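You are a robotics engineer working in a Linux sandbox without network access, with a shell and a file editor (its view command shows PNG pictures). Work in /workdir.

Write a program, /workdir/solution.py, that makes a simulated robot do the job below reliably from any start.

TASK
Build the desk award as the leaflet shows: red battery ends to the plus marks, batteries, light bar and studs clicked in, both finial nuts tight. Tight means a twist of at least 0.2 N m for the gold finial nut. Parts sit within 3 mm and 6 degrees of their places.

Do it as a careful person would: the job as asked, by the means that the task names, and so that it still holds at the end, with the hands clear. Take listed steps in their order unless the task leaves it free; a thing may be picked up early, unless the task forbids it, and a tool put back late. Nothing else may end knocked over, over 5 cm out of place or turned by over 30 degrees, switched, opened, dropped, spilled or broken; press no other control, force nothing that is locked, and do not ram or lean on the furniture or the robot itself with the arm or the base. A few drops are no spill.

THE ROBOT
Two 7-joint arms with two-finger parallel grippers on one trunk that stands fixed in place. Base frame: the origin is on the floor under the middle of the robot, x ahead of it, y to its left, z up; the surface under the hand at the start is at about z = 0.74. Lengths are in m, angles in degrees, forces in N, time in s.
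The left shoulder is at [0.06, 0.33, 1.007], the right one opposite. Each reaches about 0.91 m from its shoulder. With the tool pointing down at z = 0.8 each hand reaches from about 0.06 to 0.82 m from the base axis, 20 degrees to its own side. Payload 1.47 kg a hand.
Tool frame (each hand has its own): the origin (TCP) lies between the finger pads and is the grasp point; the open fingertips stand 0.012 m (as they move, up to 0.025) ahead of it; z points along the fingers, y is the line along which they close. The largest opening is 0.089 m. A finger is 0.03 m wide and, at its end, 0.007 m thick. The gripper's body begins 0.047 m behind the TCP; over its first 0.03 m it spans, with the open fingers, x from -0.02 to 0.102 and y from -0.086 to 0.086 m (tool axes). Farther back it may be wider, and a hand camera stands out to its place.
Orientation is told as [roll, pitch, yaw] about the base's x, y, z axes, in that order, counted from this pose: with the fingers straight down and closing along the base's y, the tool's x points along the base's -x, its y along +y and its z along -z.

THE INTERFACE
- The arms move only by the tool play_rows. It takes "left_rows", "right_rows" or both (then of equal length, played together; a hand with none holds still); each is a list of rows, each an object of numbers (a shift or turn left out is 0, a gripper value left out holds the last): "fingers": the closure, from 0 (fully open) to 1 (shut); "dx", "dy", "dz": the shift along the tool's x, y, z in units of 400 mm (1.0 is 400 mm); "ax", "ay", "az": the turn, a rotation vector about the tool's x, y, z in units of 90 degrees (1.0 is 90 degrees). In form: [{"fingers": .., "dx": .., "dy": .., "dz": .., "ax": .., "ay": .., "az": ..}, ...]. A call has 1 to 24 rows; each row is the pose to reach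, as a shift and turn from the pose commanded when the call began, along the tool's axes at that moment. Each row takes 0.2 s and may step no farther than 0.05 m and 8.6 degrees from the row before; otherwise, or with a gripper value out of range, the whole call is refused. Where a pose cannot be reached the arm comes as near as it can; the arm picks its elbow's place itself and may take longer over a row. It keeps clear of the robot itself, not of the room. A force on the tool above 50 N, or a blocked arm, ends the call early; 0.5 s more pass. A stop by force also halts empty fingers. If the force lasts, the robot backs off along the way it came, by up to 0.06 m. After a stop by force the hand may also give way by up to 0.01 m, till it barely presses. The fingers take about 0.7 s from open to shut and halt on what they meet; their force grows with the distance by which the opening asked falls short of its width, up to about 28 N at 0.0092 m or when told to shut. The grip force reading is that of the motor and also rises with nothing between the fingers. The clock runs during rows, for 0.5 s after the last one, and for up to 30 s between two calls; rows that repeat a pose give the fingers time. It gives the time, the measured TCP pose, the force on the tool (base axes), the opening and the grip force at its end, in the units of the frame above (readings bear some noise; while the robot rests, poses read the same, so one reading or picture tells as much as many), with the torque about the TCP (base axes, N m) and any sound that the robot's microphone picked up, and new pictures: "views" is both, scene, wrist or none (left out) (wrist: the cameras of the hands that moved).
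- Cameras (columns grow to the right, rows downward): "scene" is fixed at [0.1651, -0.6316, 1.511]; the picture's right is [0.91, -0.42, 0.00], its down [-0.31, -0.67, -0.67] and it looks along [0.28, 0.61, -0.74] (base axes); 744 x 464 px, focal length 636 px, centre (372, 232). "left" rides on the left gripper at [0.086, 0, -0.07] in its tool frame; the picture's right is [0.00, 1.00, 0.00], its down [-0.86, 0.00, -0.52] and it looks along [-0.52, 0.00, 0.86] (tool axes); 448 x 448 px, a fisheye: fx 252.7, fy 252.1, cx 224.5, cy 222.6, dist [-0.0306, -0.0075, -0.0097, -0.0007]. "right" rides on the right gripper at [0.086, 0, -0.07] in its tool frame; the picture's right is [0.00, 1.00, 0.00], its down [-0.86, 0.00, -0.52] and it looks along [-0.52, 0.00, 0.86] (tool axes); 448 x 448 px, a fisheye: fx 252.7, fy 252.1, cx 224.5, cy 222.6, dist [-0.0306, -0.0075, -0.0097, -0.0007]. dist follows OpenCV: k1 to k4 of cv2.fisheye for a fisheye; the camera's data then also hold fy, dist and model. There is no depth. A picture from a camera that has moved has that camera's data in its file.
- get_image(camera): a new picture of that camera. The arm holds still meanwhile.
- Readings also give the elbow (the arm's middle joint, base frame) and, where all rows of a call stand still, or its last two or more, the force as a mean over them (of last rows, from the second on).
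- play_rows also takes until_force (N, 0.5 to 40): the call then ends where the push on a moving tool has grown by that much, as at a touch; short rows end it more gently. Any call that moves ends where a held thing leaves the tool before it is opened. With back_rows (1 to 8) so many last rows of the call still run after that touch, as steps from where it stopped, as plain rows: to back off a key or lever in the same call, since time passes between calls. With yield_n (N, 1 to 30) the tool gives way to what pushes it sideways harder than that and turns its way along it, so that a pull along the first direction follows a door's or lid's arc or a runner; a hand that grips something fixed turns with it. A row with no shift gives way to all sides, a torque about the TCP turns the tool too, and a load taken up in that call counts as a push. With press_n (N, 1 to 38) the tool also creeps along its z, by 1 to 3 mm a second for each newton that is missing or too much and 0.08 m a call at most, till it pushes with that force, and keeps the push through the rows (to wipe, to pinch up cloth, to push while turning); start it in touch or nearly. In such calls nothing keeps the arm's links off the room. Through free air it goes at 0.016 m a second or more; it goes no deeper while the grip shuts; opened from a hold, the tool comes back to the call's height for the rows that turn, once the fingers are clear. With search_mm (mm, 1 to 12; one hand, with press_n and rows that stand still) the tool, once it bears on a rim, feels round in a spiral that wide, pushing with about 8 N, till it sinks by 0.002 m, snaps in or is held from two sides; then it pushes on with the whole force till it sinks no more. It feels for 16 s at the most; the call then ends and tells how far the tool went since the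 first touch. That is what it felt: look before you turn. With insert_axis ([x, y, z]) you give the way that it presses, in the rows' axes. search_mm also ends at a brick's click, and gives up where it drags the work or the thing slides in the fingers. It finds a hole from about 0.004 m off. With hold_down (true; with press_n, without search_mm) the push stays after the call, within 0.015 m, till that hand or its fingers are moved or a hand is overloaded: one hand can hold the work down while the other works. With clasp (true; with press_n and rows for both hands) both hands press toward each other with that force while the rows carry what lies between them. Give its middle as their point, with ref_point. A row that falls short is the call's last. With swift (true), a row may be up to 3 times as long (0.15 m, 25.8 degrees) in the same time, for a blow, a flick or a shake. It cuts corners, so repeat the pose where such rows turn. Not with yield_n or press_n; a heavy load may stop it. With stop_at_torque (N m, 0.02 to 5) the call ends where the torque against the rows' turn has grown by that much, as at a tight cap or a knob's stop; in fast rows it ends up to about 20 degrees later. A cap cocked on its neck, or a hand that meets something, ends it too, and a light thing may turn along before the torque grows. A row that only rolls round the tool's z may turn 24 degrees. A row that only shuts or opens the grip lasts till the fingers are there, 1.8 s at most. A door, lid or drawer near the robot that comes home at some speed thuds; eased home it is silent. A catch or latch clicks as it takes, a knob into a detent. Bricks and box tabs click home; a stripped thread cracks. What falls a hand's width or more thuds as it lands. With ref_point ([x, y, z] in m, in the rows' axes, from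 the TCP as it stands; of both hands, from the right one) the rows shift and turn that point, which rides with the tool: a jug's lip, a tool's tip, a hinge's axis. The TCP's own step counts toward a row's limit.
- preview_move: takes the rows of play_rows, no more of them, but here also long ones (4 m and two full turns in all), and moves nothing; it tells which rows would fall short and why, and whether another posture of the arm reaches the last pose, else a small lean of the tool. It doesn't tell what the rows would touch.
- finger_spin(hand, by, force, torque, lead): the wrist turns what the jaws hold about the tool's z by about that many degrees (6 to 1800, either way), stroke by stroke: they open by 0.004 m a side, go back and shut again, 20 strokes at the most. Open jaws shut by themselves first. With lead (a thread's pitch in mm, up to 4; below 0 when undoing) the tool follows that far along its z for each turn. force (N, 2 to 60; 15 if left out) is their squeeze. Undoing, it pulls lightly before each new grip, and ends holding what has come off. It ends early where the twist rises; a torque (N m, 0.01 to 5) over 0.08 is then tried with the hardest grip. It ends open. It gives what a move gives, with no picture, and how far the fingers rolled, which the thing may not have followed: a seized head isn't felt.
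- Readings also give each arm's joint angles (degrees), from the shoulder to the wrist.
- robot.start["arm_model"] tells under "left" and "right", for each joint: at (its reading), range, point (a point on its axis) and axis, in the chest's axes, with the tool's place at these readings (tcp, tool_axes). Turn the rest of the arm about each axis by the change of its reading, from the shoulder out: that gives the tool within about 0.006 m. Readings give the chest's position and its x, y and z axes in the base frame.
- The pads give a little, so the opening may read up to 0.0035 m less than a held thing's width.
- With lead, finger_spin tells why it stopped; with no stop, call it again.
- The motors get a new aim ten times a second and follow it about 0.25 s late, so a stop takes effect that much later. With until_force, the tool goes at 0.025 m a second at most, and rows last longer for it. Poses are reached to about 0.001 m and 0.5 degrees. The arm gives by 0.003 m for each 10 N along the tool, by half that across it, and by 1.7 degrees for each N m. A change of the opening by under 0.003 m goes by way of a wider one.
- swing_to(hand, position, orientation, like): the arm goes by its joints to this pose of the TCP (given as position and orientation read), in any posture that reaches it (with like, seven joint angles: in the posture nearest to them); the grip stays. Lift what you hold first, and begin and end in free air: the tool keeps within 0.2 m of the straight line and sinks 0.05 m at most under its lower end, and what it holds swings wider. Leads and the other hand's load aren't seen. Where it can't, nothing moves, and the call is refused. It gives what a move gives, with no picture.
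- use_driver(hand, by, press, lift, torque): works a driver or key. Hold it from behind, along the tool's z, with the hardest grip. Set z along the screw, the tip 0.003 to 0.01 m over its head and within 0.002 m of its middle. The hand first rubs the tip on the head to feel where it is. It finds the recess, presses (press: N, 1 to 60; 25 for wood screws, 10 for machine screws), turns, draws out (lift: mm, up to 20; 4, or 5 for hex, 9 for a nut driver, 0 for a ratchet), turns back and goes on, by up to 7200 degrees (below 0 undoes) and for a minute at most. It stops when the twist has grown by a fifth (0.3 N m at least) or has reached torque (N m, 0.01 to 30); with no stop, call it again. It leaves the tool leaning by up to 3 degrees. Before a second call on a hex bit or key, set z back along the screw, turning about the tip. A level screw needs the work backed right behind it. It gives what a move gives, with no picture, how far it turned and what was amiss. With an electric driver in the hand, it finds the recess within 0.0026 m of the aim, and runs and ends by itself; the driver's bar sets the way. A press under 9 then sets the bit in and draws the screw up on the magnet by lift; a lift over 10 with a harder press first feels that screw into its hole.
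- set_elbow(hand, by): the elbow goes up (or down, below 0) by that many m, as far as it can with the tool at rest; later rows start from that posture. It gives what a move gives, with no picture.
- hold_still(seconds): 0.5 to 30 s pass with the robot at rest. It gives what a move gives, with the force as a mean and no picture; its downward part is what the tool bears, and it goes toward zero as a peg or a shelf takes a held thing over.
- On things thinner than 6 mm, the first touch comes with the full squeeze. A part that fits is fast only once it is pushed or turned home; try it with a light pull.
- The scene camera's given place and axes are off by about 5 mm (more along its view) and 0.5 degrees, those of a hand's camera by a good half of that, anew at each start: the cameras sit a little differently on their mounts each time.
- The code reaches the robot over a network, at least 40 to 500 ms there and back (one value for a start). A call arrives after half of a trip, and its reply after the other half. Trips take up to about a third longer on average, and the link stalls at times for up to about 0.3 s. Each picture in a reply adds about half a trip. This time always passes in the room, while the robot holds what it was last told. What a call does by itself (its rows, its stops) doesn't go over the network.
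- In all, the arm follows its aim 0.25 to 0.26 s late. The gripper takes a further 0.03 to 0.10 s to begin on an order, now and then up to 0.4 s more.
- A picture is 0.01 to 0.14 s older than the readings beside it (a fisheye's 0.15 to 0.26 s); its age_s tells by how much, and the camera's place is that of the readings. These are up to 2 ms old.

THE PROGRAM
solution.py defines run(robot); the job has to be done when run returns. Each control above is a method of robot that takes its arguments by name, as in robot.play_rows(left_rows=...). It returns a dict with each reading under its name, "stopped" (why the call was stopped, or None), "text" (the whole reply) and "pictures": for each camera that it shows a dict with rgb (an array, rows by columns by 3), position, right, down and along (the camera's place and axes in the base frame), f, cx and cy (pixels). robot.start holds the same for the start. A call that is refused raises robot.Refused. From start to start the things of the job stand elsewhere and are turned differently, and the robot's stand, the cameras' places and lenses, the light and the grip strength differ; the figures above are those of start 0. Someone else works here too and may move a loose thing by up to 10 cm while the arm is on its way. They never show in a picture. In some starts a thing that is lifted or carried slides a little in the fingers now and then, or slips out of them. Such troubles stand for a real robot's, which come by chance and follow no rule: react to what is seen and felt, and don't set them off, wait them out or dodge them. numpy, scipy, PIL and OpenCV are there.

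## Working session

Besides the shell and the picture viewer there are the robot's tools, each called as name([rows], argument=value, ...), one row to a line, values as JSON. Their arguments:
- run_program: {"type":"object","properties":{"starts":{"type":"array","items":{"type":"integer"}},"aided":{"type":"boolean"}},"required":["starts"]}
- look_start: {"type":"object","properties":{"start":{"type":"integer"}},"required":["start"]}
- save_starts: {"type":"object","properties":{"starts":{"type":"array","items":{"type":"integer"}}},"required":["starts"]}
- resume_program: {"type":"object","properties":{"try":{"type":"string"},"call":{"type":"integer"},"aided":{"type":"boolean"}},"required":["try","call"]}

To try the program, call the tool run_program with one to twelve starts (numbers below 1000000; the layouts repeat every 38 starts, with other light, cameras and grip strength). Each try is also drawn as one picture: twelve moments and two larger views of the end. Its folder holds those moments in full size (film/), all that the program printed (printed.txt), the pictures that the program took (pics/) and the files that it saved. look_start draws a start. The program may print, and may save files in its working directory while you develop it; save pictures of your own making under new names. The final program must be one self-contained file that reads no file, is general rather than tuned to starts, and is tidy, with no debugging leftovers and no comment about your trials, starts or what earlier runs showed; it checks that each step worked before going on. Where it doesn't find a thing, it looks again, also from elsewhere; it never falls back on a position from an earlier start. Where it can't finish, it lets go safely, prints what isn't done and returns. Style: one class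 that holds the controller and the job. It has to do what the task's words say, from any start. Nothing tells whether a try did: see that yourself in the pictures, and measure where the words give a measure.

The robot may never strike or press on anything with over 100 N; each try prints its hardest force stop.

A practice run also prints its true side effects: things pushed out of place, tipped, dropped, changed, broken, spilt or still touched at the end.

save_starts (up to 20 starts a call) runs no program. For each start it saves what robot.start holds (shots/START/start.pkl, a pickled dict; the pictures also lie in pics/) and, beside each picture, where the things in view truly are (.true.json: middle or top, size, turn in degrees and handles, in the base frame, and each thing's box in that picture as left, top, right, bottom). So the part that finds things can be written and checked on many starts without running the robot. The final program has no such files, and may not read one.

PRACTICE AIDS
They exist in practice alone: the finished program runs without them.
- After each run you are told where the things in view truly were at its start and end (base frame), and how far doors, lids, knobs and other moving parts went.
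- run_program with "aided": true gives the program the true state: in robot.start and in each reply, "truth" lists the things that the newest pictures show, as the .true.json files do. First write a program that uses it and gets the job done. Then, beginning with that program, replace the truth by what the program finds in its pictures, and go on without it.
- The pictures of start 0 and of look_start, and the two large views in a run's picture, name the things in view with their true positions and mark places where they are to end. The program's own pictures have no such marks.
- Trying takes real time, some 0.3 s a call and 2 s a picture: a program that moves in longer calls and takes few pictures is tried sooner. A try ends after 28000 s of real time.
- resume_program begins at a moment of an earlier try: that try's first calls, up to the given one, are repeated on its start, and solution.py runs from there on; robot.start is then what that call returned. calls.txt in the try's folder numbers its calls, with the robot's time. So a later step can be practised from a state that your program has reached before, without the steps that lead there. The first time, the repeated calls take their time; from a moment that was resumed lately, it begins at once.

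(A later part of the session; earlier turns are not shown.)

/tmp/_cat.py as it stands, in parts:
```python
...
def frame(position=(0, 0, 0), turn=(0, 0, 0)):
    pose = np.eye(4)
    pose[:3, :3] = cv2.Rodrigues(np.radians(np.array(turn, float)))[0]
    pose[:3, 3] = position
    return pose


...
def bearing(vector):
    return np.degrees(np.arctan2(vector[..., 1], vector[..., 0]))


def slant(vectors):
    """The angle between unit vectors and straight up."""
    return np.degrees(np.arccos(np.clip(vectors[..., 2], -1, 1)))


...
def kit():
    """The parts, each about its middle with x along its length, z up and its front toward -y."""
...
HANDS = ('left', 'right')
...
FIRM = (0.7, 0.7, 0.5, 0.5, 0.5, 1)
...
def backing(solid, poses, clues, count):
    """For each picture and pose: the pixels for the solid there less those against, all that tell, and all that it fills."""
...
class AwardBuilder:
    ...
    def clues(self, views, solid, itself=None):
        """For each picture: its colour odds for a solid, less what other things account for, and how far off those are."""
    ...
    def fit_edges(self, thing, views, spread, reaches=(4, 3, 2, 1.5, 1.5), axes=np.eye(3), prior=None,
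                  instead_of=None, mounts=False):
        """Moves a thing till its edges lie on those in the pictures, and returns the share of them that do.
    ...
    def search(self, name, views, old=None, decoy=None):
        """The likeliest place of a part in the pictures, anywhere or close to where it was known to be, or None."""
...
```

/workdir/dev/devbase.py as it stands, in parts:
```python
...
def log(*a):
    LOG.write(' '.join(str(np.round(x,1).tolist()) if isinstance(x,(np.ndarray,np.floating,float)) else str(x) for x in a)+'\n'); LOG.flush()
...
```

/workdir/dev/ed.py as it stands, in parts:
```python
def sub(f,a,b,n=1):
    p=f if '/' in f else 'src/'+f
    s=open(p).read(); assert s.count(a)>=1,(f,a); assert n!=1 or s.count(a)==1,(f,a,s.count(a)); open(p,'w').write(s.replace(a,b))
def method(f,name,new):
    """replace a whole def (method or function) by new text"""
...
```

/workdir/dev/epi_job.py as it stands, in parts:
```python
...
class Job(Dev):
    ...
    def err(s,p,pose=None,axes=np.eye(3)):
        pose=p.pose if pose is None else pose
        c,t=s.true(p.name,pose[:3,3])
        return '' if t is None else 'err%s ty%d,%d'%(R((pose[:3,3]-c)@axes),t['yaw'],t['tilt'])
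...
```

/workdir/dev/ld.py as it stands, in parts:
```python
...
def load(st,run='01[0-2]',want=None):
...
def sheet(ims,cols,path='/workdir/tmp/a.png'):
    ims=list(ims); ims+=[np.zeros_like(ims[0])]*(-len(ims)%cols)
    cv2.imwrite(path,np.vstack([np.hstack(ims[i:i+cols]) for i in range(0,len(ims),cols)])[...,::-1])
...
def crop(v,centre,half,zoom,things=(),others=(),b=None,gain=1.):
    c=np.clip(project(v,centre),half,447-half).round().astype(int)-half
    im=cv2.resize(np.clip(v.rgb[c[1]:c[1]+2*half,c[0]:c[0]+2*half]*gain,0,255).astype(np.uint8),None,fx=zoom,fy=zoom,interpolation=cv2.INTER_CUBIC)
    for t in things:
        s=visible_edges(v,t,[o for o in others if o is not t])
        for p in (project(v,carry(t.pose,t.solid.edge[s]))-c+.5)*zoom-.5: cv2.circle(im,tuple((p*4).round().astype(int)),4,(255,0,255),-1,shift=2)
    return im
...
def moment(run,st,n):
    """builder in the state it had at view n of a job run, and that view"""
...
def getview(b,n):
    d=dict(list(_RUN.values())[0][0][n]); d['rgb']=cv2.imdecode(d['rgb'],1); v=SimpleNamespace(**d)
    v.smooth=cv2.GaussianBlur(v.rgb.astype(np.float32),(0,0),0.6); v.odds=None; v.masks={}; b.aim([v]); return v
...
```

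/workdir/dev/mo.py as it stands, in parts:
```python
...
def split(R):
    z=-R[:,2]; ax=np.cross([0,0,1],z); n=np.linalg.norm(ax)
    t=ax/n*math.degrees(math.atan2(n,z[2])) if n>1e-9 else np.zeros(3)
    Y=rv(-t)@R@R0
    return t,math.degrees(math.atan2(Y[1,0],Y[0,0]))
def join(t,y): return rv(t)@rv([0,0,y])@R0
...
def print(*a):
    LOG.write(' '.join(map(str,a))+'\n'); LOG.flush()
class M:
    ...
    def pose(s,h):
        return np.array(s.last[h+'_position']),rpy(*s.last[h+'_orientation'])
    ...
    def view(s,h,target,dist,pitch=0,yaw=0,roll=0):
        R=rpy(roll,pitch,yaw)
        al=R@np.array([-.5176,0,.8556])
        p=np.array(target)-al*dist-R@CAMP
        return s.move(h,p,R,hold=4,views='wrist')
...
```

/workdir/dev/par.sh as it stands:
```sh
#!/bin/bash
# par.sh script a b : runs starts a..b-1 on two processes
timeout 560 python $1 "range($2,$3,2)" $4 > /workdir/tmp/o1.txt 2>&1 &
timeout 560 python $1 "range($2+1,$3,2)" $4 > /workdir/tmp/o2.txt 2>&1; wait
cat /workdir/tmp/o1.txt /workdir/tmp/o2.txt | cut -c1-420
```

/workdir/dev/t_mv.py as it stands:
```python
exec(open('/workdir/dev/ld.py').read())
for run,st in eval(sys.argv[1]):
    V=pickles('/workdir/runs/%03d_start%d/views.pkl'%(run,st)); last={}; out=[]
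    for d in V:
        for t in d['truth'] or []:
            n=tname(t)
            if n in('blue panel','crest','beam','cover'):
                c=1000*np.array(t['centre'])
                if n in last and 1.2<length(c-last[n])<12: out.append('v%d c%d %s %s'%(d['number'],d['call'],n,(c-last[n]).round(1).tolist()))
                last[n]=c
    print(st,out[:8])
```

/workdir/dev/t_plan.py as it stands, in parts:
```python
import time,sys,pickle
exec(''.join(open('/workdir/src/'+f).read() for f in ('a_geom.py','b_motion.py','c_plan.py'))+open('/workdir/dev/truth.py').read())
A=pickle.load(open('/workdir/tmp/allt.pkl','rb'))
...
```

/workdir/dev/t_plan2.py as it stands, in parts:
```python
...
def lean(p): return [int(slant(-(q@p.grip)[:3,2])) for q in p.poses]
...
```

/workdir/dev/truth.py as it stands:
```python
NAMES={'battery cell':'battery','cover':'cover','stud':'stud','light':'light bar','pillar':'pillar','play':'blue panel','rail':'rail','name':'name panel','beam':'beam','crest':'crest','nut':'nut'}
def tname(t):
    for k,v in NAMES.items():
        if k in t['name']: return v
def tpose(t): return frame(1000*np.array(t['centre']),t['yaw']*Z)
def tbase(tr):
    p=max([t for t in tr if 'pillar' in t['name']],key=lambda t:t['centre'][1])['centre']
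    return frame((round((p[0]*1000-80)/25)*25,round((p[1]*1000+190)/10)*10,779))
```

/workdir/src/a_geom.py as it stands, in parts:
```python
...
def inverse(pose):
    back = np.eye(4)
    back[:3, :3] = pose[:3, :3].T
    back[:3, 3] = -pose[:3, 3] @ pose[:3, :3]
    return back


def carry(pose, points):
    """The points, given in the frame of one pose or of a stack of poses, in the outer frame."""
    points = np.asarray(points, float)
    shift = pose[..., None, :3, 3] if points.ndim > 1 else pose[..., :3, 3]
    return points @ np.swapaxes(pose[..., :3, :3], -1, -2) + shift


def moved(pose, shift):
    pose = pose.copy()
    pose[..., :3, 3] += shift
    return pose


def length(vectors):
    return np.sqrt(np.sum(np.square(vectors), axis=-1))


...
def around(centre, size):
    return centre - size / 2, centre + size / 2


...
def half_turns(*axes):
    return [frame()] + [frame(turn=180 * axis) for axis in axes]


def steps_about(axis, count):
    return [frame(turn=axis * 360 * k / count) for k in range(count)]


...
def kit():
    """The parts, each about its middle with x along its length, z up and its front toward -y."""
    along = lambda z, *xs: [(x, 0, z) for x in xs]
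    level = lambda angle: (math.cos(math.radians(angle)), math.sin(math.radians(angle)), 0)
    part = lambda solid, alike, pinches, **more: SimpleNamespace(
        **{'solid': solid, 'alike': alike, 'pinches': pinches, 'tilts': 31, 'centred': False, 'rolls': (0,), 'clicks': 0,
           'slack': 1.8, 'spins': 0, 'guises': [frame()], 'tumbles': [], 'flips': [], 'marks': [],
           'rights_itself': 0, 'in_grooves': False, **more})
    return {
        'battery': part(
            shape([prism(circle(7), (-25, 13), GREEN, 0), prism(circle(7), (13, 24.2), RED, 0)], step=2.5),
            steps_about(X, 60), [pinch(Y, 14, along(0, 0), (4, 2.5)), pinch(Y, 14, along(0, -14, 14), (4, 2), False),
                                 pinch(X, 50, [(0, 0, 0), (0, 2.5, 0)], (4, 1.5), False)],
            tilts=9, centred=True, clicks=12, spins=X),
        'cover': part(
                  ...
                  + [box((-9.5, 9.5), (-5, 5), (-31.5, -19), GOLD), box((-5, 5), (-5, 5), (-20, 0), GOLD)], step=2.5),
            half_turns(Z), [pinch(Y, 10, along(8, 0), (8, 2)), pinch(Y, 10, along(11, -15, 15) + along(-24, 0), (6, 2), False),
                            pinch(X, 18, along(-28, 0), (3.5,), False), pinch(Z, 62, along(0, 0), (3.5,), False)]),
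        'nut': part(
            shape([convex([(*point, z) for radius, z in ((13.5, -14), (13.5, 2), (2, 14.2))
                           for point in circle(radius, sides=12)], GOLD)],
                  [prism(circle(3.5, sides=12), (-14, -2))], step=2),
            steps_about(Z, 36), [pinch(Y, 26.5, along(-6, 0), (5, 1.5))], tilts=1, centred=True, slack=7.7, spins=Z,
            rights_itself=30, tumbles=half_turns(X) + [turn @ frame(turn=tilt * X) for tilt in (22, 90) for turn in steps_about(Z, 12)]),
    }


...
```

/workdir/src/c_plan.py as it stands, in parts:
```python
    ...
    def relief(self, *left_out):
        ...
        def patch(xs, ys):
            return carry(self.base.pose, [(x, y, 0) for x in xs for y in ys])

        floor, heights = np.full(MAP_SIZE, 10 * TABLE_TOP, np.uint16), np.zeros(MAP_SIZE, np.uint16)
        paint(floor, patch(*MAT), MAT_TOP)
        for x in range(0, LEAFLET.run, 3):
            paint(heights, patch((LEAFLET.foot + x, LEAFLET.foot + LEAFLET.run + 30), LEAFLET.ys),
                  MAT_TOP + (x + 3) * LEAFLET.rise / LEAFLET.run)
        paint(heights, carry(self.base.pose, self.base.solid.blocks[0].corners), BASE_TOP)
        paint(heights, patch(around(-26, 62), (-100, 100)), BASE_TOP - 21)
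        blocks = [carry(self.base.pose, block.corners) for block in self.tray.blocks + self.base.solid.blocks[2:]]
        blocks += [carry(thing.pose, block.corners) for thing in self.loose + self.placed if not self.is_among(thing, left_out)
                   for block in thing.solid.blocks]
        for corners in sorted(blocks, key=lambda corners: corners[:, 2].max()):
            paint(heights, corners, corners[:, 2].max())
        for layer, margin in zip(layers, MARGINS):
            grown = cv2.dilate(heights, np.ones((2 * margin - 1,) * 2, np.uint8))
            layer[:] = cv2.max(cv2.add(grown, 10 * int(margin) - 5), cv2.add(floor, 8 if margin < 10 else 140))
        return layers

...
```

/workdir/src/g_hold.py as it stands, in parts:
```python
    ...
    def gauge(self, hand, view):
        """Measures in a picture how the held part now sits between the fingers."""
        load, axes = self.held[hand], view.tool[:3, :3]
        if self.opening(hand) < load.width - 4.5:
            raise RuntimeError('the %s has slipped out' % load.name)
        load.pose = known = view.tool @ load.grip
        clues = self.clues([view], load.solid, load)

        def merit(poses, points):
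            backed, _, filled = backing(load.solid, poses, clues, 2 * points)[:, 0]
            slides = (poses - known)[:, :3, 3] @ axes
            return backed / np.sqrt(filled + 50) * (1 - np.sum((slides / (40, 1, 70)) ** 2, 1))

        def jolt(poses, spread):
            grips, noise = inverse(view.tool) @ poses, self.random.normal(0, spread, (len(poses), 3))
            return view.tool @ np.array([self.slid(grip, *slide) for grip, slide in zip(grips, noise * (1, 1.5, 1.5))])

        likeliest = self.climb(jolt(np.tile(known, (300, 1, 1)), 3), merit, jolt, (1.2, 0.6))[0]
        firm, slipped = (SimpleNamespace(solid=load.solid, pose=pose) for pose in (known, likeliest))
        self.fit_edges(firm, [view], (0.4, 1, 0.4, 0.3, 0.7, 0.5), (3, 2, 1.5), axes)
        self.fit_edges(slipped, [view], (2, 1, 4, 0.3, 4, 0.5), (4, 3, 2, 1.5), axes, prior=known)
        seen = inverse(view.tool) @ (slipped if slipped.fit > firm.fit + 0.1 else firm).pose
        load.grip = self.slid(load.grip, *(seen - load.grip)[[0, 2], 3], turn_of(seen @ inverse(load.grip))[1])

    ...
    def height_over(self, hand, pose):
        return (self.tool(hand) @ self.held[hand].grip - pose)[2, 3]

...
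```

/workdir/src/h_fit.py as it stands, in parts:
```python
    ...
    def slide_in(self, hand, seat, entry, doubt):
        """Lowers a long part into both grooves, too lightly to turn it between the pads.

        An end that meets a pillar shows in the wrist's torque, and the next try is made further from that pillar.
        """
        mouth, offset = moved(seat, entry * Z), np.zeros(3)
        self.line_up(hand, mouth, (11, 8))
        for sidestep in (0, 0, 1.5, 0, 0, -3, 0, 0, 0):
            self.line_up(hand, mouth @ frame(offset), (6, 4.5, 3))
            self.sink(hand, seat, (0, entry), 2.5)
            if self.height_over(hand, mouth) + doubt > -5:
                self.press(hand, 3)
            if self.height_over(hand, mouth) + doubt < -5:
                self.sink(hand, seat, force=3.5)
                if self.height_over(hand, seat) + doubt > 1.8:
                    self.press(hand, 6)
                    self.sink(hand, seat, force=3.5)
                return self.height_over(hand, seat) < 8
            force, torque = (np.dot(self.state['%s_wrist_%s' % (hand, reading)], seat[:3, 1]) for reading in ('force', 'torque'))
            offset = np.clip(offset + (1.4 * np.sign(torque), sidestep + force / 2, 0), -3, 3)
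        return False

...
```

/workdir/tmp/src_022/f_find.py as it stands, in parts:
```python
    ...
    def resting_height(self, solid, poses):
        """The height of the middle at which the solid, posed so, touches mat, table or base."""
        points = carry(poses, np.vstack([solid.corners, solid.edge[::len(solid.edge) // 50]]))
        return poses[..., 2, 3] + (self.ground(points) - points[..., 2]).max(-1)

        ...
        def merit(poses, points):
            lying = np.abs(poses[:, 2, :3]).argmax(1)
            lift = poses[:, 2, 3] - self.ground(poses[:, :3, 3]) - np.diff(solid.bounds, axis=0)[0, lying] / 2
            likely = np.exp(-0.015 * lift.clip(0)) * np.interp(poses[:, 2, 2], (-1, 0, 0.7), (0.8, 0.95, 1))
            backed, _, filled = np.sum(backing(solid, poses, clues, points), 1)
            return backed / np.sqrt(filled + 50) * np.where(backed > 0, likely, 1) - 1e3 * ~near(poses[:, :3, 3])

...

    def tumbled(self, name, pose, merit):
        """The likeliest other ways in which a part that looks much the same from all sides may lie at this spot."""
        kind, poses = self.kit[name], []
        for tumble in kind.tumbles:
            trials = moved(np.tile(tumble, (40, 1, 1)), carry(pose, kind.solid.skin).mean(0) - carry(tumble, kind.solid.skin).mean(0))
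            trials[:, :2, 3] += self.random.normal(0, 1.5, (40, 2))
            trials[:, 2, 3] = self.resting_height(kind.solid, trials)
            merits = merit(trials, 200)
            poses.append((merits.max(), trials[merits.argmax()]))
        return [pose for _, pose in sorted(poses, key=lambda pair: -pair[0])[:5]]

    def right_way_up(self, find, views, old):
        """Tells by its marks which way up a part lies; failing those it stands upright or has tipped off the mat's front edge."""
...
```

View /workdir/tmp/a.png

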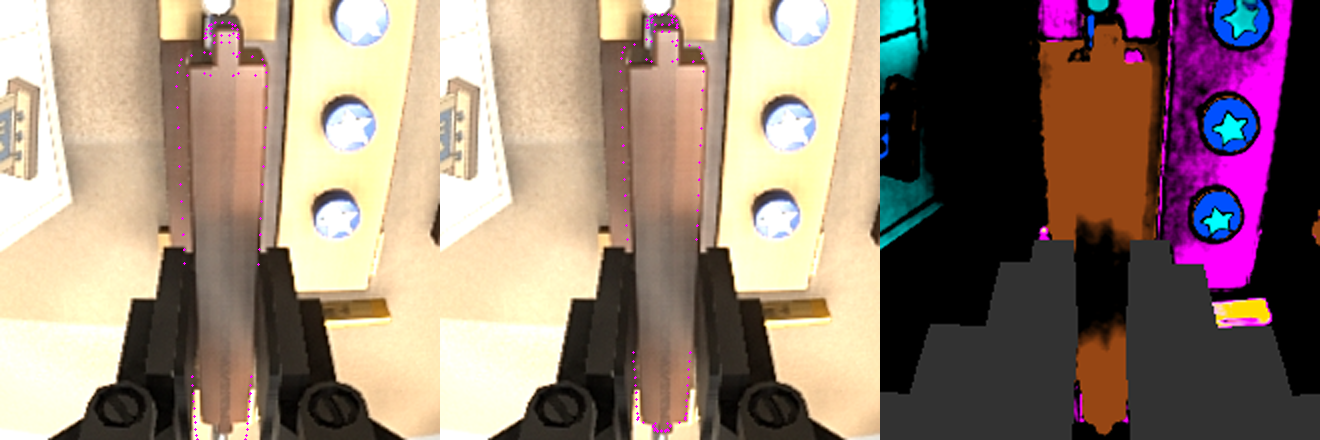

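```bash
cd /workdir && python - <<'E'
exec(open('dev/ed.py').read())
sub('g_hold.py','''        firm, slipped = (SimpleNamespace(solid=load.solid, pose=pose) for pose in (known, likeliest))
        self.fit_edges(firm, [view], (0.4, 1, 0.4, 0.3, 0.7, 0.5), (3, 2, 1.5), axes)
        self.fit_edges(slipped, [view], (2, 1, 4, 0.3, 4, 0.5), (4, 3, 2, 1.5), axes, prior=known)
        seen = inverse(view.tool) @ (slipped if slipped.fit > firm.fit + 0.1 else firm).pose
''','''        trials = [SimpleNamespace(solid=load.solid, pose=pose) for pose in (known, likeliest, moved(known, 8 * axes[:, 2]))]
        fits = [self.fit_edges(trials[0], [view], (0.4, 1, 0.4, 0.3, 0.7, 0.5), (3, 2, 1.5), axes)]
        fits += [self.fit_edges(trial, [view], (2, 1, 4, 0.3, 4, 0.5), (4, 3, 2, 1.5), axes, prior=known) for trial in trials[1:]]
        seen = inverse(view.tool) @ trials[np.argmax(np.add(fits, (0.1, 0, -0.01)))].pose
        self.dbg = fits
''')
sub('a_geom.py',"for tilt in (22, 90) for turn","for tilt in (22, 90, 133) for turn")
sub('c_plan.py',"patch(around(-26, 62), (-100, 100))","patch(around(-26, 54), (-100, 100))")
sub('c_plan.py','''            grown = cv2.dilate(heights, np.ones((2 * margin - 1,) * 2, np.uint8))
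            layer[:] = cv2.max(cv2.add(grown, 10 * int(margin) - 5), cv2.add(floor, 8 if margin < 10 else 140))
''','''            things, level = (cv2.dilate(each, np.ones((2 * margin - 1,) * 2, np.uint8)) for each in (heights, floor))
            layer[:] = cv2.max(cv2.add(things, 10 * int(margin) - 5), cv2.add(level, 8 if margin < 10 else 140))
''')
E
cat > dev/t_g2.py <<'E'
exec(open('/workdir/dev/ld.py').read())
import re
dirs=sorted(glob.glob('/workdir/runs/02[23]_start*'))
for k in eval(sys.argv[1]):
    d=dirs[k]; run,st=int(d.split('/')[-1][:3]),int(d.split('start')[-1]); n=0
    if st==208: continue
    for m in re.finditer(r'  gauge (\[[^\]]*\]) err(\[[^\]]*\]).* v(\d+)',open(d+'/log.txt').read()):
        g,e=np.array(eval(m.group(1))),np.array(eval(m.group(2))); b,v=moment(run,st,int(m.group(3))); l=b.held[v.hand]; g0=l.grip
        b.state={v.hand+'_grip_width':v.opening/1000}; b.gauge(v.hand,v); dg=(l.grip-g0)[:3,3]; n+=1
        if abs(dg[2]-g[1])>1.5 or abs(e[2]+dg[2])>2.5: print(st,m.group(3),l.name,'old z err %.1f new %.1f'%(e[2]+g[1],e[2]+dg[2]),np.round(b.dbg,2),flush=True)
E
dev/par.sh dev/t_g2.py 0 24
```

```text
190 19 battery old z err -2.5 new -2.5 [0.36 0.69 0.15]
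249 98 rail old z err -1.9 new 1.2 [0.4  0.52 0.63]
249 105 name panel old z err -1.8 new 0.3 [0.47 0.57 0.57]
259 40 cover old z err 2.0 new 0.4 [0.5  0.77 0.43]
202 116 name panel old z err 0.3 new 6.7 [0.43 0.4  0.57]
205 73 stud old z err 8.2 new 8.2 [0.21 0.32 0.2 ]
205 110 rail old z err -3.6 new -3.0 [0.46 0.57 0.53]
210 109 name panel old z err -1.5 new 0.2 [0.37 0.59 0.59]
230 119 crest old z err -0.4 new 2.4 [0.59 0.7  0.68]
230 139 nut old z err -12.1 new -13.4 [0.37 0.4  0.3 ]
230 140 nut old z err -11.7 new -11.7 [0.59 0.69 0.16]
230 141 nut old z err -11.9 new -11.9 [0.42 0.66 0.16]
230 142 nut old z err -12.6 new -12.6 [0.68 0.71 0.18]
230 143 nut old z err -12.6 new -12.6 [0.58 0.61 0.15]
230 149 nut old z err -12.6 new -12.4 [0.28 0.55 0.33]
230 150 nut old z err -12.5 new -12.6 [0.11 0.43 0.26]
230 151 nut old z err -13.6 new -13.6 [0.37 0.47 0.23]
230 152 nut old z err -13.8 new -13.8 [0.45 0.54 0.15]
254 104 rail old z err -0.1 new 1.7 [0.5  0.62 0.62]
257 40 cover old z err -1.7 new 0.0 [0.21 0.49 0.65]
257 105 name panel old z err -3.0 new -0.8 [0.66 0.75 0.71]
260 112 rail old z err -8.9 new -8.9 [0.41 0.45 0.46]
260 113 rail old z err -8.9 new -8.9 [0.43 0.45 0.5 ]
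260 114 rail old z err -5.8 new -1.5 [0.3  0.49 0.71]
```

```bash
cd /workdir && python - <<'E'
exec(open('dev/ed.py').read())
sub('g_hold.py','''        trials = [SimpleNamespace(solid=load.solid, pose=pose) for pose in (known, likeliest, moved(known, 8 * axes[:, 2]))]
        fits = [self.fit_edges(trials[0], [view], (0.4, 1, 0.4, 0.3, 0.7, 0.5), (3, 2, 1.5), axes)]
        fits += [self.fit_edges(trial, [view], (2, 1, 4, 0.3, 4, 0.5), (4, 3, 2, 1.5), axes, prior=known) for trial in trials[1:]]
        seen = inverse(view.tool) @ trials[np.argmax(np.add(fits, (0.1, 0, -0.01)))].pose
        self.dbg = fits
''','''        firm, slipped = (SimpleNamespace(solid=load.solid, pose=pose) for pose in (known, likeliest))
        self.fit_edges(firm, [view], (0.4, 1, 0.4, 0.3, 0.7, 0.5), (3, 2, 1.5), axes)
        self.fit_edges(slipped, [view], (2, 1, 4, 0.3, 4, 0.5), (4, 3, 2, 1.5), axes, prior=known)
        seen = inverse(view.tool) @ (slipped if slipped.fit > firm.fit + 0.1 else firm).pose
''')
sub('h_fit.py',"return self.height_over(hand, seat) < 8","return self.height_over(hand, seat) < 13")
E
cat > dev/t_nut2.py <<'E'
exec(open('/workdir/dev/ld.py').read())
ims=[]
for ns in ((133,134,135),(136,137),(144,145),(146,147),(153,154),(156,157)):
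    b,v=moment(23,230,ns[-1]); V=[getview(b,n) for n in ns]; b.held={h:None for h in HANDS}
    old=[p for p in b.loose if p.name=='nut']; old=old[0] if old else None
    t=[t for t in v.truth if tname(t)=='nut']; t=min(t,key=lambda t:t['centre'][2])
    for rep in range(3):
        f=b.search('nut',V,old)
        print(ns,f.pose[:3,3].round(),'tilt %d fit %.2f share %.2f'%(slant(f.pose[:3,2]),f.fit,f.share),'| true',np.round(1000*np.array(t['centre'])),t['tilt'])
    ims+=[crop(w,f.pose[:3,3],45,3,[f]) for w in V[-2:]]
sheet(ims,6)
E
python dev/t_nut2.py
```

```text
(133, 134, 135) [ 440. -335.  767.] tilt 25 fit 0.55 share 0.93 | true [ 442. -343.  760.] 134
(133, 134, 135) [ 440. -334.  768.] tilt 30 fit 0.58 share 0.91 | true [ 442. -343.  760.] 134
(133, 134, 135) [ 440. -335.  767.] tilt 25 fit 0.55 share 0.93 | true [ 442. -343.  760.] 134
(136, 137) [ 440. -333.  769.] tilt 45 fit 0.73 share 0.92 | true [ 442. -343.  760.] 134
(136, 137) [ 440. -333.  769.] tilt 46 fit 0.70 share 0.92 | true [ 442. -343.  760.] 134
(136, 137) [ 440. -333.  769.] tilt 45 fit 0.73 share 0.92 | true [ 442. -343.  760.] 134
(144, 145) [ 439. -332.  770.] tilt 24 fit 0.46 share 0.87 | true [ 441. -340.  760.] 133
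(144, 145) [ 439. -330.  768.] tilt 46 fit 0.68 share 0.95 | true [ 441. -340.  760.] 133
(144, 145) [ 439. -331.  770.] tilt 24 fit 0.47 share 0.86 | true [ 441. -340.  760.] 133
(146, 147) [ 439. -332.  768.] tilt 29 fit 0.36 share 0.93 | true [ 441. -340.  760.] 133
(146, 147) [ 440. -331.  769.] tilt 40 fit 0.52 share 0.94 | true [ 441. -340.  760.] 133
(146, 147) [ 439. -332.  768.] tilt 29 fit 0.36 share 0.93 | true [ 441. -340.  760.] 133
(153, 154) [ 448. -330.  766.] tilt 24 fit 0.53 share 0.95 | true [ 445. -338.  760.] 133
(153, 154) [ 448. -330.  766.] tilt 24 fit 0.52 share 0.95 | true [ 445. -338.  760.] 133
(153, 154) [ 448. -330.  766.] tilt 24 fit 0.53 share 0.95 | true [ 445. -338.  760.] 133
(156, 157) [ 451. -332.  763.] tilt 90 fit 0.68 share 0.89 | true [ 452. -334.  762.] 90
(156, 157) [ 451. -332.  763.] tilt 90 fit 0.68 share 0.89 | true [ 452. -334.  762.] 90
(156, 157) [ 451. -332.  763.] tilt 90 fit 0.68 share 0.89 | true [ 452. -334.  762.] 90
```

View /workdir/tmp/a.png

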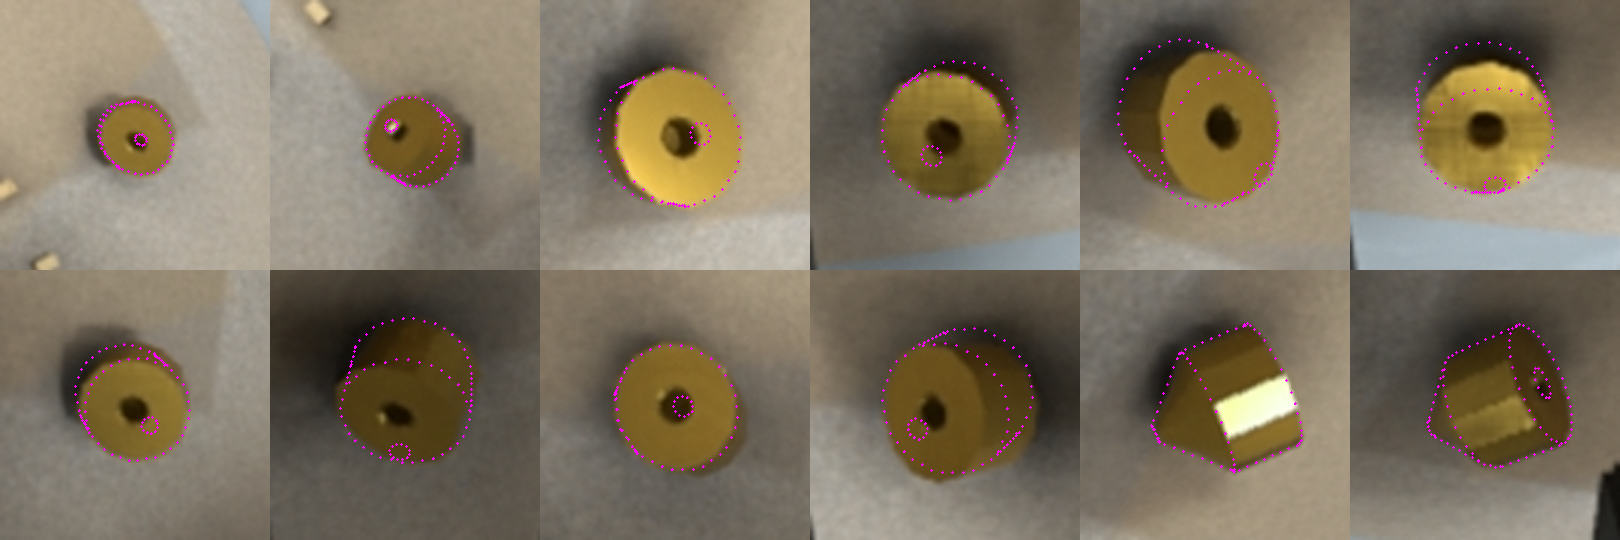

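```bash
cd /workdir && cat > dev/t_nut3.py <<'E'
exec(open('/workdir/dev/ld.py').read())
for ns in ((133,134,135),(136,137),(146,147),(153,154)):
    b,v=moment(23,230,ns[-1]); V=[getview(b,n) for n in ns]; b.held={h:None for h in HANDS}
    old=[p for p in b.loose if p.name=='nut']; old=old[0] if old else None
    t=[t for t in v.truth if tname(t)=='nut']; t=min(t,key=lambda t:t['centre'][2]); solid=b.kit['nut'].solid
    ov,ot=b.variants,b.tumbled
    def var(*a):
        r=ov(*a); cl=b.clues(V,solid,old)
        for q in r:
            bk,_,fl=backing(solid,q.pose[None],cl,600); print('    start t%d b%d'%(slant(a[1][:3,2]),bearing(a[1][:3,2])),a[1][:3,3].round(),'-> t%d'%slant(q.pose[:3,2]),q.pose[:3,3].round(),'fit %.2f sup %.0f bk %d fl %d'%(q.fit,q.support,bk.sum(),fl.sum()))
        return r
    b.variants=var; print(ns,np.round(1000*np.array(t['centre']))); b.search('nut',V,old)
    best=max((frame(1000*np.array(t['centre']),a*Z)@frame(turn=133*X) for a in range(0,360,10)),key=lambda p:b.fit_edges(SimpleNamespace(solid=solid,pose=p),V,FIRM,(2,1.5),instead_of=old))
    print('  true'); var('nut',best,V,old); del b.variants
E
python dev/t_nut3.py
```

```text
(133, 134, 135) [ 442. -343.  760.]
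    start t13 b89 [ 440. -337.  766.] -> t0 [ 441. -335.  763.] fit 0.37 sup -18 bk 1244 fl 1704
    start t0 b0 [ 440. -338.  763.] -> t0 [ 441. -335.  763.] fit 0.35 sup -22 bk 1279 fl 1709
    start t21 b60 [ 441. -336.  767.] -> t26 [ 441. -335.  768.] fit 0.56 sup 26 bk 1591 fl 1780
    start t21 b90 [ 441. -335.  767.] -> t25 [ 440. -335.  767.] fit 0.55 sup 23 bk 1621 fl 1773
    start t21 b-30 [ 442. -338.  767.] -> t25 [ 443. -339.  768.] fit 0.50 sup 12 bk 1519 fl 1858
    start t21 b-60 [ 441. -339.  767.] -> t23 [ 442. -339.  768.] fit 0.53 sup 19 bk 1568 fl 1874
  true
    start t133 b-70 [ 442. -343.  760.] -> t135 [ 442. -341.  761.] fit 0.80 sup 99 bk 1490 fl 1752
(136, 137) [ 442. -343.  760.]
    start t25 b96 [ 440. -335.  767.] -> t31 [ 440. -334.  767.] fit 0.42 sup -5 bk 2777 fl 3478
    start t89 b36 [ 444. -337.  763.] -> t90 [ 444. -339.  762.] fit 0.30 sup -25 bk 2745 fl 3268
    start t21 b149 [ 440. -339.  767.] -> t19 [ 439. -338.  768.] fit 0.29 sup -27 bk 2780 fl 3540
    start t90 b180 [ 438. -341.  762.] -> t89 [ 438. -340.  763.] fit 0.27 sup -34 bk 2810 fl 3249
    start t21 b60 [ 443. -337.  767.] -> t21 [ 443. -335.  769.] fit 0.40 sup -9 bk 2921 fl 3597
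    start t21 b180 [ 440. -340.  767.] -> t17 [ 439. -337.  768.] fit 0.31 sup -26 bk 2628 fl 3570
    start t90 b60 [ 442. -338.  762.] -> t89 [ 444. -337.  762.] fit 0.29 sup -28 bk 2687 fl 3391
  true
    start t133 b-80 [ 442. -343.  760.] -> t133 [ 442. -341.  760.] fit 0.83 sup 69 bk 2882 fl 3135
(146, 147) [ 441. -340.  760.]
    start t24 b90 [ 439. -333.  769.] -> t29 [ 439. -332.  768.] fit 0.36 sup -15 bk 2729 fl 2903
    start t13 b114 [ 437. -335.  766.] -> t15 [ 436. -336.  766.] fit 0.37 sup -15 bk 2579 fl 2830
    start t21 b90 [ 439. -334.  767.] -> t24 [ 438. -333.  766.] fit 0.31 sup -23 bk 2693 fl 2803
    start t0 b0 [ 436. -338.  763.] -> t0 [ 436. -339.  763.] fit 0.22 sup -44 bk 2456 fl 2719
    start t21 b60 [ 439. -333.  767.] -> t26 [ 438. -334.  766.] fit 0.32 sup -21 bk 2682 fl 2762
    start t21 b120 [ 437. -334.  767.] -> t23 [ 438. -334.  767.] fit 0.31 sup -24 bk 2639 fl 2910
    start t21 b29 [ 440. -335.  767.] -> t22 [ 439. -336.  767.] fit 0.23 sup -37 bk 2450 fl 2780
  true
    start t133 b-80 [ 441. -340.  760.] -> t134 [ 441. -339.  760.] fit 0.72 sup 46 bk 2584 fl 2750
(153, 154) [ 445. -338.  760.]
    start t0 b-171 [ 439. -333.  763.] -> t0 [ 437. -333.  763.] fit 0.14 sup -50 bk 1958 fl 3223
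    start t4 b-17 [ 447. -334.  764.] -> t0 [ 445. -335.  763.] fit 0.29 sup -26 bk 2977 fl 3312
    start t0 b0 [ 444. -335.  763.] -> t0 [ 445. -335.  763.] fit 0.31 sup -23 bk 2988 fl 3309
    start t21 b29 [ 448. -331.  767.] -> t21 [ 448. -331.  765.] fit 0.39 sup -9 bk 3057 fl 3281
    start t21 b60 [ 448. -332.  767.] -> t24 [ 448. -330.  766.] fit 0.53 sup 12 bk 3131 fl 3291
    start t21 b90 [ 447. -331.  767.] -> t26 [ 448. -330.  767.] fit 0.47 sup 3 bk 3134 fl 3350
    start t21 b120 [ 445. -332.  767.] -> t23 [ 445. -330.  768.] fit 0.40 sup -8 bk 3181 fl 3533
  true
    start t133 b-109 [ 445. -338.  760.] -> t134 [ 445. -337.  761.] fit 0.80 sup 62 bk 3094 fl 3308
```

```bash
cd /workdir && cat > dev/t_nut4.py <<'E'
exec(open('/workdir/dev/ld.py').read())
import re
dirs=sorted(glob.glob('/workdir/runs/02[023]_start*')); bad=n=0
for k in eval(sys.argv[1]):
    d=dirs[k]; run,st=int(d.split('/')[-1][:3]),int(d.split('start')[-1])
    if st==208: continue
    for m in re.finditer(r'  re nut d.* err.* v(\d+)',open(d+'/log.txt').read()):
        e=int(m.group(1)); b,v=moment(run,st,e-1); V=[getview(b,e-2),v]; b.held={h:None for h in HANDS}
        olds=[p for p in b.loose if p.name=='nut']
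        if not olds or v.tag!='close': continue
        old=min(olds,key=lambda p:length((p.pose-v.tool)[:3,3])); f=b.search('nut',V,old)
        t=min([t for t in v.truth if tname(t)=='nut'],key=lambda t:length(1000*np.array(t['centre'])-old.pose[:3,3])); n+=1
        if not f or abs(slant(f.pose[:3,2])-t['tilt'])>7 or length(f.pose[:3,3]-1000*np.array(t['centre']))>3.2:
            bad+=1; print(st,e,f and ('tilt %d/%d'%(slant(f.pose[:3,2]),t['tilt']),(f.pose[:3,3]-1000*np.array(t['centre'])).round(1),round(f.fit,2)),flush=True)
print(bad,'of',n)
E
ls -d runs/02[023]_start* | wc -l; dev/par.sh dev/t_nut4.py 0 36
python - <<'E'
exec(open('dev/ed.py').read())
method('f_find.py','tumbled','''
    def tumbled(self, name, pose, merit):
        """The likeliest poses near this one for each tilt at which a part that looks much the same from all sides may lie."""
        kind, poses = self.kit[name], []
        middle = kind.solid.skin.mean(0)
        for tilt, sector in itertools.product(kind.tumbles, (0, 120, 240)):
            trials = np.array([frame(turn=(sector + yaw) * Z) @ frame(turn=tilt * X) for yaw in range(120)])
            trials = moved(trials, carry(pose, middle) - carry(trials, middle) + self.random.normal(0, 2, (120, 3)))
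            trials[:, 2, 3] = self.resting_height(kind.solid, trials)
            poses.append(trials[merit(trials, 200).argmax()])
        return poses
''')
sub('a_geom.py',"tumbles=half_turns(X) + [turn @ frame(turn=tilt * X) for tilt in (22, 90, 133) for turn in steps_about(Z, 12)])","tumbles=(0, 22, 90, 133))")
sub('a_geom.py',"'tumbles': []","'tumbles': ()")
E
echo NEW; time dev/par.sh dev/t_nut4.py 0 36
```

```text
36
0 of 41
230 138 ('tilt 46/134', array([-2.2, 10. ,  8.7]), np.float64(0.78))
230 146 ('tilt 46/133', array([-2.5,  9.7,  8.4]), np.float64(0.67))
230 148 ('tilt 29/133', array([-2.4,  8.2,  8. ]), np.float64(0.36))
230 155 ('tilt 42/133', array([3.1, 8.7, 8.1]), np.float64(0.66))
4 of 45
NEW
0 of 41
230 138 ('tilt 47/134', array([-2.2, 10. ,  8.8]), np.float64(0.75))
1 of 45
real	0m39.109s
user	1m12.194s
sys	0m0.925s
```

```bash
cd /workdir && cat > dev/t_bw.py <<'E'
exec(open('/workdir/dev/ld.py').read())
import re
dirs=sorted(glob.glob('/workdir/runs/023_start*')+glob.glob('/workdir/runs/022_start*')[:4])
for k in eval(sys.argv[1]):
    d=dirs[k]; run,st=int(d.split('/')[-1][:3]),int(d.split('start')[-1]); out=[]; t0=time.time()
    for m in re.finditer(r'  check .* v(\d+)',open(d+'/log.txt').read()):
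        e=int(m.group(1)); b,v=moment(run,st,e-1); V=[getview(b,e-2),v]; b.held={h:None for h in HANDS}
        q=SimpleNamespace(solid=b.base.solid,pose=b.base.pose)
        f=b.fit_edges(q,V,(3,3,0.1,0.01,0.01,0.5),(6,5,4,3,2,1.5),instead_of=b.base)
        out.append('%.1f'%length(carry(q.pose,q.solid.corners)-carry(b.base.pose,q.solid.corners)).max())
    print(st,' '.join(out),'%.0fs'%(time.time()-t0),flush=True)
E
dev/par.sh dev/t_bw.py 0 16; python dev/t_mv.py "[(23,s) for s in (229,230,232,242,246,249,254,255,257,259,260)]+[(22,s) for s in (190,198,200,202,203,205,206,207,210,214,215)]" | cut -c1-250
```

```text
190 1.9 0.5 1.6 0.9 0.7 1.2 1.3 0.9 1.1 0.6 1.3 0.9 1.2 1.4 1.0 1.8 1.9 1.1 1.3 3s
214 0.4 0.7 1.1 0.6 0.6 0.8 0.9 1.3 1.0 1.0 1.0 0.5 1.1 1.2 1.2 1.2 1.3 1.3 1.5 2s
229 1.8 1.1 1.5 0.7 0.7 0.9 1.0 0.8 1.6 1.3 0.4 0.3 0.8 0.8 0.9 0.4 1.6 1.6 0.6 1.3 2s
232 1.6 0.6 1.7 0.7 0.7 0.8 2.0 0.6 0.9 0.6 0.7 0.9 0.8 1.0 0.3 0.4 1.9 0.4 0.3 2s
242 1.5 1.9 1.5 1.4 1.2 0.6 0.7 1.5 0.8 1.0 0.6 1.2 1.0 0.7 1.2 1.2 0.7 1.2 2s
249 0.9 0.7 1.0 2.1 0.9 0.7 0.8 2.3 1.9 0.7 0.7 2.0 1.9 2.2 1.6 1.1 0.6 0.6 2s
255 0.4 0.7 1.0 2.5 1.1 1.1 1.8 2.4 1.9 1.1 0.9 2.0 1.7 1.9 2.5 0.6 0.8 0.4 2s
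259 0.8 1.0 0.8 1.8 0.7 0.5 0.5 2.1 0.9 1.2 0.9 2.5 1.8 2.4 1.2 1.0 1.2 1.4 2s
200 0.5 0.6 0.8 1.5 0.5 0.6 0.5 1.6 1.8 0.8 1.1 0.5 0.6 0.6 1.2 1.2 0.4 1.0 3s
215 1.5 1.1 1.2 1.4 0.4 0.7 1.6 1.2 0.8 0.5 0.6 0.9 0.5 0.8 0.7 2.0 0.6 1.4 2s
230 1.0 0.8 1.6 1.1 1.2 1.3 1.0 0.9 1.4 1.3 1.1 0.8 0.7 0.9 0.8 1.2 1.0 0.9 2s
237 0.9 3.7 0s
246 0.9 0.2 1.0 0.3 0.4 0.5 0.4 0.6 0.9 0.8 0.4 0.7 0.2 0.7 1.1 1.2 1.6 1.1 1.4 1.4 2s
254 0.7 0.9 0.7 1.0 1.2 1.2 1.9 1.6 1.3 0.8 0.7 1.4 0.6 1.0 0.9 1.1 1.5 1.1 1.0 0.7 2s
257 0.3 1.4 1.8 1.0 1.0 1.2 0.7 1.0 1.3 1.5 1.3 0.7 1.2 1.2 1.1 1.3 1.0 0.8 2s
260 1.1 0.7 0.5 0.4 0.9 1.2 1.3 1.9 1.6 1.0 0.7 0.6 1.6 0.5 0.8 2.0 2.0 0.8 1.2 2s
229 ['v145 c568 beam [1.0, 1.0, 0.0]']
230 ['v120 c377 beam [1.0, -1.0, 0.0]', 'v127 c413 cover [1.0, 1.0, 0.0]', 'v127 c413 blue panel [1.0, 1.0, 0.0]', 'v127 c413 beam [1.0, 1.0, 0.0]', 'v127 c413 crest [1.0, 1.0, 0.0]', 'v141 c457 crest [-1.0, -1.0, 0.0]']
232 ['v42 c133 cover [1.0, 3.0, -3.0]']
242 ['v55 c176 cover [1.0, 1.0, 0.0]', 'v99 c305 blue panel [-1.0, 1.0, 0.0]']
246 ['v132 c451 beam [1.0, -1.0, 0.0]', 'v139 c487 beam [-1.0, 1.0, 0.0]']
249 ['v106 c352 blue panel [1.0, -1.0, 0.0]', 'v120 c390 blue panel [-1.0, 1.0, 0.0]', 'v127 c426 cover [1.0, 1.0, 0.0]', 'v127 c426 blue panel [1.0, 1.0, 0.0]']
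254 ['v52 c161 cover [1.0, -1.0, 0.0]', 'v133 c420 blue panel [-1.0, 1.0, 0.0]']
255 ['v55 c177 cover [-1.0, 1.0, 0.0]', 'v134 c472 beam [-1.0, -1.0, 0.0]']
257 ['v55 c175 cover [1.0, 1.0, 0.0]']
259 []
260 ['v69 c222 cover [1.0, -1.0, 0.0]', 'v76 c244 cover [-1.0, 1.0, 0.0]', 'v153 c514 cover [0.0, 2.0, 0.0]', 'v153 c514 beam [-1.0, 1.0, 0.0]', 'v164 c578 blue panel [-1.0, -1.0, 0.0]', 'v164 c578 crest [-1.0, -1.0, 0.0]']
190 ['v136 c435 beam [-2.0, -1.0, 0.0]', 'v150 c503 cover [-1.0, -1.0, 0.0]']
198 []
200 []
202 ['v148 c487 blue panel [-1.0, -1.0, 0.0]', 'v148 c487 crest [-1.0, -1.0, -1.0]']
203 ['v72 c217 cover [-1.0, -1.0, 0.0]', 'v81 c249 cover [1.0, 1.0, 0.0]', 'v135 c427 beam [1.0, 1.0, 0.0]']
205 ['v60 c214 cover [1.0, 1.0, 0.0]', 'v81 c295 cover [-1.0, 1.0, 0.0]', 'v139 c477 cover [1.0, 1.0, 0.0]']
206 []
207 ['v136 c477 beam [-1.0, -1.0, 0.0]']
210 ['v52 c156 cover [1.0, -1.0, 0.0]', 'v131 c410 blue panel [-1.0, 1.0, 0.0]']
214 []
215 ['v128 c416 cover [1.0, -1.0, 0.0]', 'v128 c416 crest [-1.0, -1.0, 0.0]']
```

```bash
cd /workdir && cat > dev/t_in.py <<'E'
import glob,re,sys,numpy as np
name,thr=sys.argv[2],float(sys.argv[3]); first=[]
for d in sorted(sum((glob.glob('/workdir/runs/%s_start*'%r) for r in sys.argv[1].split(',')),[])):
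    for blk in open(d+'/log.txt').read().split('STEP ')[1:]:
        if not blk.startswith(name): continue
        for seg in blk.split('  plan ')[1:]:
            if ' fit ' not in seg.split('\n')[0]: continue
            seq=[]; lean=re.search(r'lean \[[^,]*,([^\]]*)\]',seg).group(1); head=re.search(r'head \[[^,]*,([^\]]*)\]',seg).group(1); h0=None
            for l in seg.split('\n'):
                m=re.match(r'  (sink|press)([^\[]*)\[([^\]]*)\]',l)
                if m:
                    v=eval(m.group(3))
                    if h0 is None: h0=v[2]; seq.append('(%.1f,%.1f)'%v[:2])
                    if v[2]<100: seq.append(('S' if 'search' in l else m.group(1)[0])+'%.1f'%v[2])
                if 'snap' in l: seq.append('*')
                m=re.search(r'TRUE(\[[^\]]*\]) y\S* (t\d+)',l)
                if m: seq.append(m.group(1)+m.group(2))
            if h0 is not None:
                first.append(h0)
                if h0>thr: print(d[-7:].replace('start',''),blk.split()[1],'l'+lean[:-2],'h'+head[:-2],' '.join(seq)[:170])
print(np.histogram(first,np.arange(-2,18,1))[0],len(first))
E
python dev/t_in.py 020,022,023 battery 7
```

```text
tart163 57 l12 h90 (0.6,-1.2) s11.7 p7.6 S1.3 s1.3 p1.1 [-0.6,0.2,2.5]t11 * [0.4,1.2,0.5]t0
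tart164 0 l0 h-90 (0.6,-0.5) s11.3 p5.3 S2.4 s2.4 p2.1 S1.4 s0.5 p-0.1 [-0.2,1.1,3.5]t7 * [0.8,1.1,0.5]t2
tart164 57 l10 h90 (0.1,0.4) s11.5 p10.8 * S1.1 s1.0 p0.6 [0.8,-0.9,0.5]t69
tart164 -57 l10 h-90 (-0.2,-1.0) s11.8 p9.1 * S1.0 s1.0 p0.0 [0.8,0.1,0.5]t4
tart170 0 l0 h90 (1.7,-1.2) s11.1 p7.5 S2.8 s2.8 p2.3 * S0.4 s0.4 p-1.6 [-1.1,1.1,0.5]t2
tart170 -57 l12 h-90 (-0.3,-0.7) s10.5 p1.5 S-1.3 s-1.2 p-1.4 [-1.1,1.1,2.5]t27 * [-0.1,1.1,0.5]t23
tart171 -57 l10 h-90 (-0.2,-0.4) s11.6 p10.1 * S0.2 s0.2 p0.0 [0.3,0.7,0.5]t162
tart174 -57 l10 h-90 (0.0,0.1) s11.0 * p0.4 [-0.1,0.8,0.5]t82
tart190 -57 l10 h90 (1.2,0.4) s13.4 p9.5 S3.8 s3.8 p3.6 S4.0 s4.0 p3.6 S3.9 s4.0 p3.8 s6.2 p5.9 * S3.5 s3.5 p3.5 S3.8 s3.8 p3.8 [-0.1,0.0,2.5]t3 [-0.1,0.0,2.5]t3
tart202 0 l0 h-90 (0.4,-0.9) s11.7 p9.4 * S-0.3 s-0.3 p-0.4 [0.3,0.8,0.5]t20
tart203 0 l0 h90 (0.5,0.9) s11.7 p8.0 * S0.5 s0.5 p0.4 [-0.2,-1.3,2.5]t4
tart203 57 l10 h-90 (1.7,-0.1) s11.6 p10.7 * S0.8 s0.8 p0.6 [-0.3,-1.3,0.5]t9
tart205 0 l0 h-90 (-0.7,-0.2) s12.5 p7.2 S1.8 s1.8 p1.5 [0.4,-0.5,2.5]t6 * [0.4,-0.5,0.5]t3
tart205 57 l12 h90 (0.3,1.3) s11.3 p9.5 * S0.2 s0.2 p0.2 [0.4,-0.5,0.5]t99
tart207 -57 l10 h90 (0.3,-0.3) s11.5 p1.8 [-1.4,0.9,2.5]t4 * [-1.4,0.9,1.5]t2
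tart208 57 l10 h-90 (-0.3,0.2) s11.2 * p0.1 [0.1,0.0,0.6]t4
tart208 -57 l12 h-90 (-0.9,0.3) s11.3 p6.1 S0.3 s0.3 p0.2 [0.0,0.0,3.6]t10 * [0.0,0.0,0.6]t9
tart214 0 l0 h90 (0.2,-0.3) s11.3 * p2.1 S1.0 s1.1 p0.9 [-1.4,0.0,0.5]t3
tart214 -57 l10 h90 (1.1,0.5) s11.5 p7.0 S0.3 s0.3 p0.2 [-0.5,0.0,2.5]t85 * [-0.5,0.0,0.5]t93
tart229 0 l0 h90 (-0.4,1.9) s11.3 p6.0 S0.5 s0.5 p0.1 [-1.9,0.5,2.5]t6 * [-0.9,0.5,1.5]t4
tart229 -57 l18 h-90 (-0.1,-0.1) s12.1 p9.0 S1.8 s1.8 p1.7 [-0.8,-0.5,3.5]t5 * [-0.8,-0.5,0.5]t18
tart230 0 l0 h-90 (0.5,0.2) s12.6 p11.7 * S2.3 s2.3 p1.9 S1.3 s1.4 p1.3 [0.8,0.0,0.5]t1
tart232 -57 l18 h-90 (-0.1,-1.5) s10.8 p9.8 * S0.5 s0.5 p0.4 [-0.7,1.7,2.5]t6
tart242 57 l18 h-90 (-0.8,-0.1) s11.4 * p1.7 S1.2 s1.2 p1.1 [0.7,1.1,1.5]t3
tart242 -57 l18 h-90 (0.4,-1.1) s11.4 p8.0 * S0.5 s0.5 p0.5 [0.6,1.1,2.5]t6
tart246 57 l18 h-90 (-0.9,1.5) s11.0 p1.3 [-0.4,-0.3,3.5]t10 * [-1.4,-0.3,0.5]t1
tart246 -57 l18 h-90 (0.3,-0.9) s11.2 p8.3 S0.7 s0.7 p0.6 [-0.5,-0.3,5.5]t44 * [-1.5,-0.3,0.5]t67
tart249 0 l0 h90 (-0.6,-0.2) s12.1 * p1.9 S0.9 s0.9 p0.7 [-1.0,0.8,0.5]t3
tart249 57 l18 h90 (0.2,0.1) s10.5 p9.0 * S0.3 s0.3 p0.2 [0.1,0.8,2.5]t8
tart254 0 l0 h-90 (0.2,-0.3) s11.5 p7.8 * S-0.1 s-0.1 p-0.4 [-0.9,1.2,1.5]t3
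tart254 57 l18 h-90 (0.3,-0.2) s10.0 p5.8 S-0.1 s-0.1 p-0.3 [-1.9,1.2,5.5]t21 * [-1.9,1.2,0.5]t1
tart254 -57 l18 h-90 (0.9,-0.5) s11.2 p9.4 S1.3 s1.3 p1.2 [-0.9,1.2,2.5]t13 * [-0.9,1.2,0.5]t1
tart255 0 l0 h90 (-1.8,0.3) s11.2 p8.1 * S-0.7 s-0.8 p-0.9 [0.8,-0.7,0.5]t1
tart255 -57 l12 h-90 (-0.8,-0.5) s12.3 * p1.1 [-0.3,-0.7,0.5]t32
tart257 57 l18 h90 (0.7,0.0) s9.9 * p2.2 S1.7 s1.7 p1.7 [0.4,-0.5,2.5]t6
tart260 0 l0 h90 (0.7,0.2) s12.8 * p2.0 S0.8 s0.8 p0.7 [0.2,0.8,0.5]t4
tart260 57 l18 h90 (-0.4,1.1) s11.3 p5.4 S0.7 s0.8 p0.3 [0.2,0.8,3.5]t8 * [-0.8,0.8,0.5]t24
[ 0  0  0  0  0  3 19 34 12  1  0  1  4 25  6  1  0  0  0] 106
```

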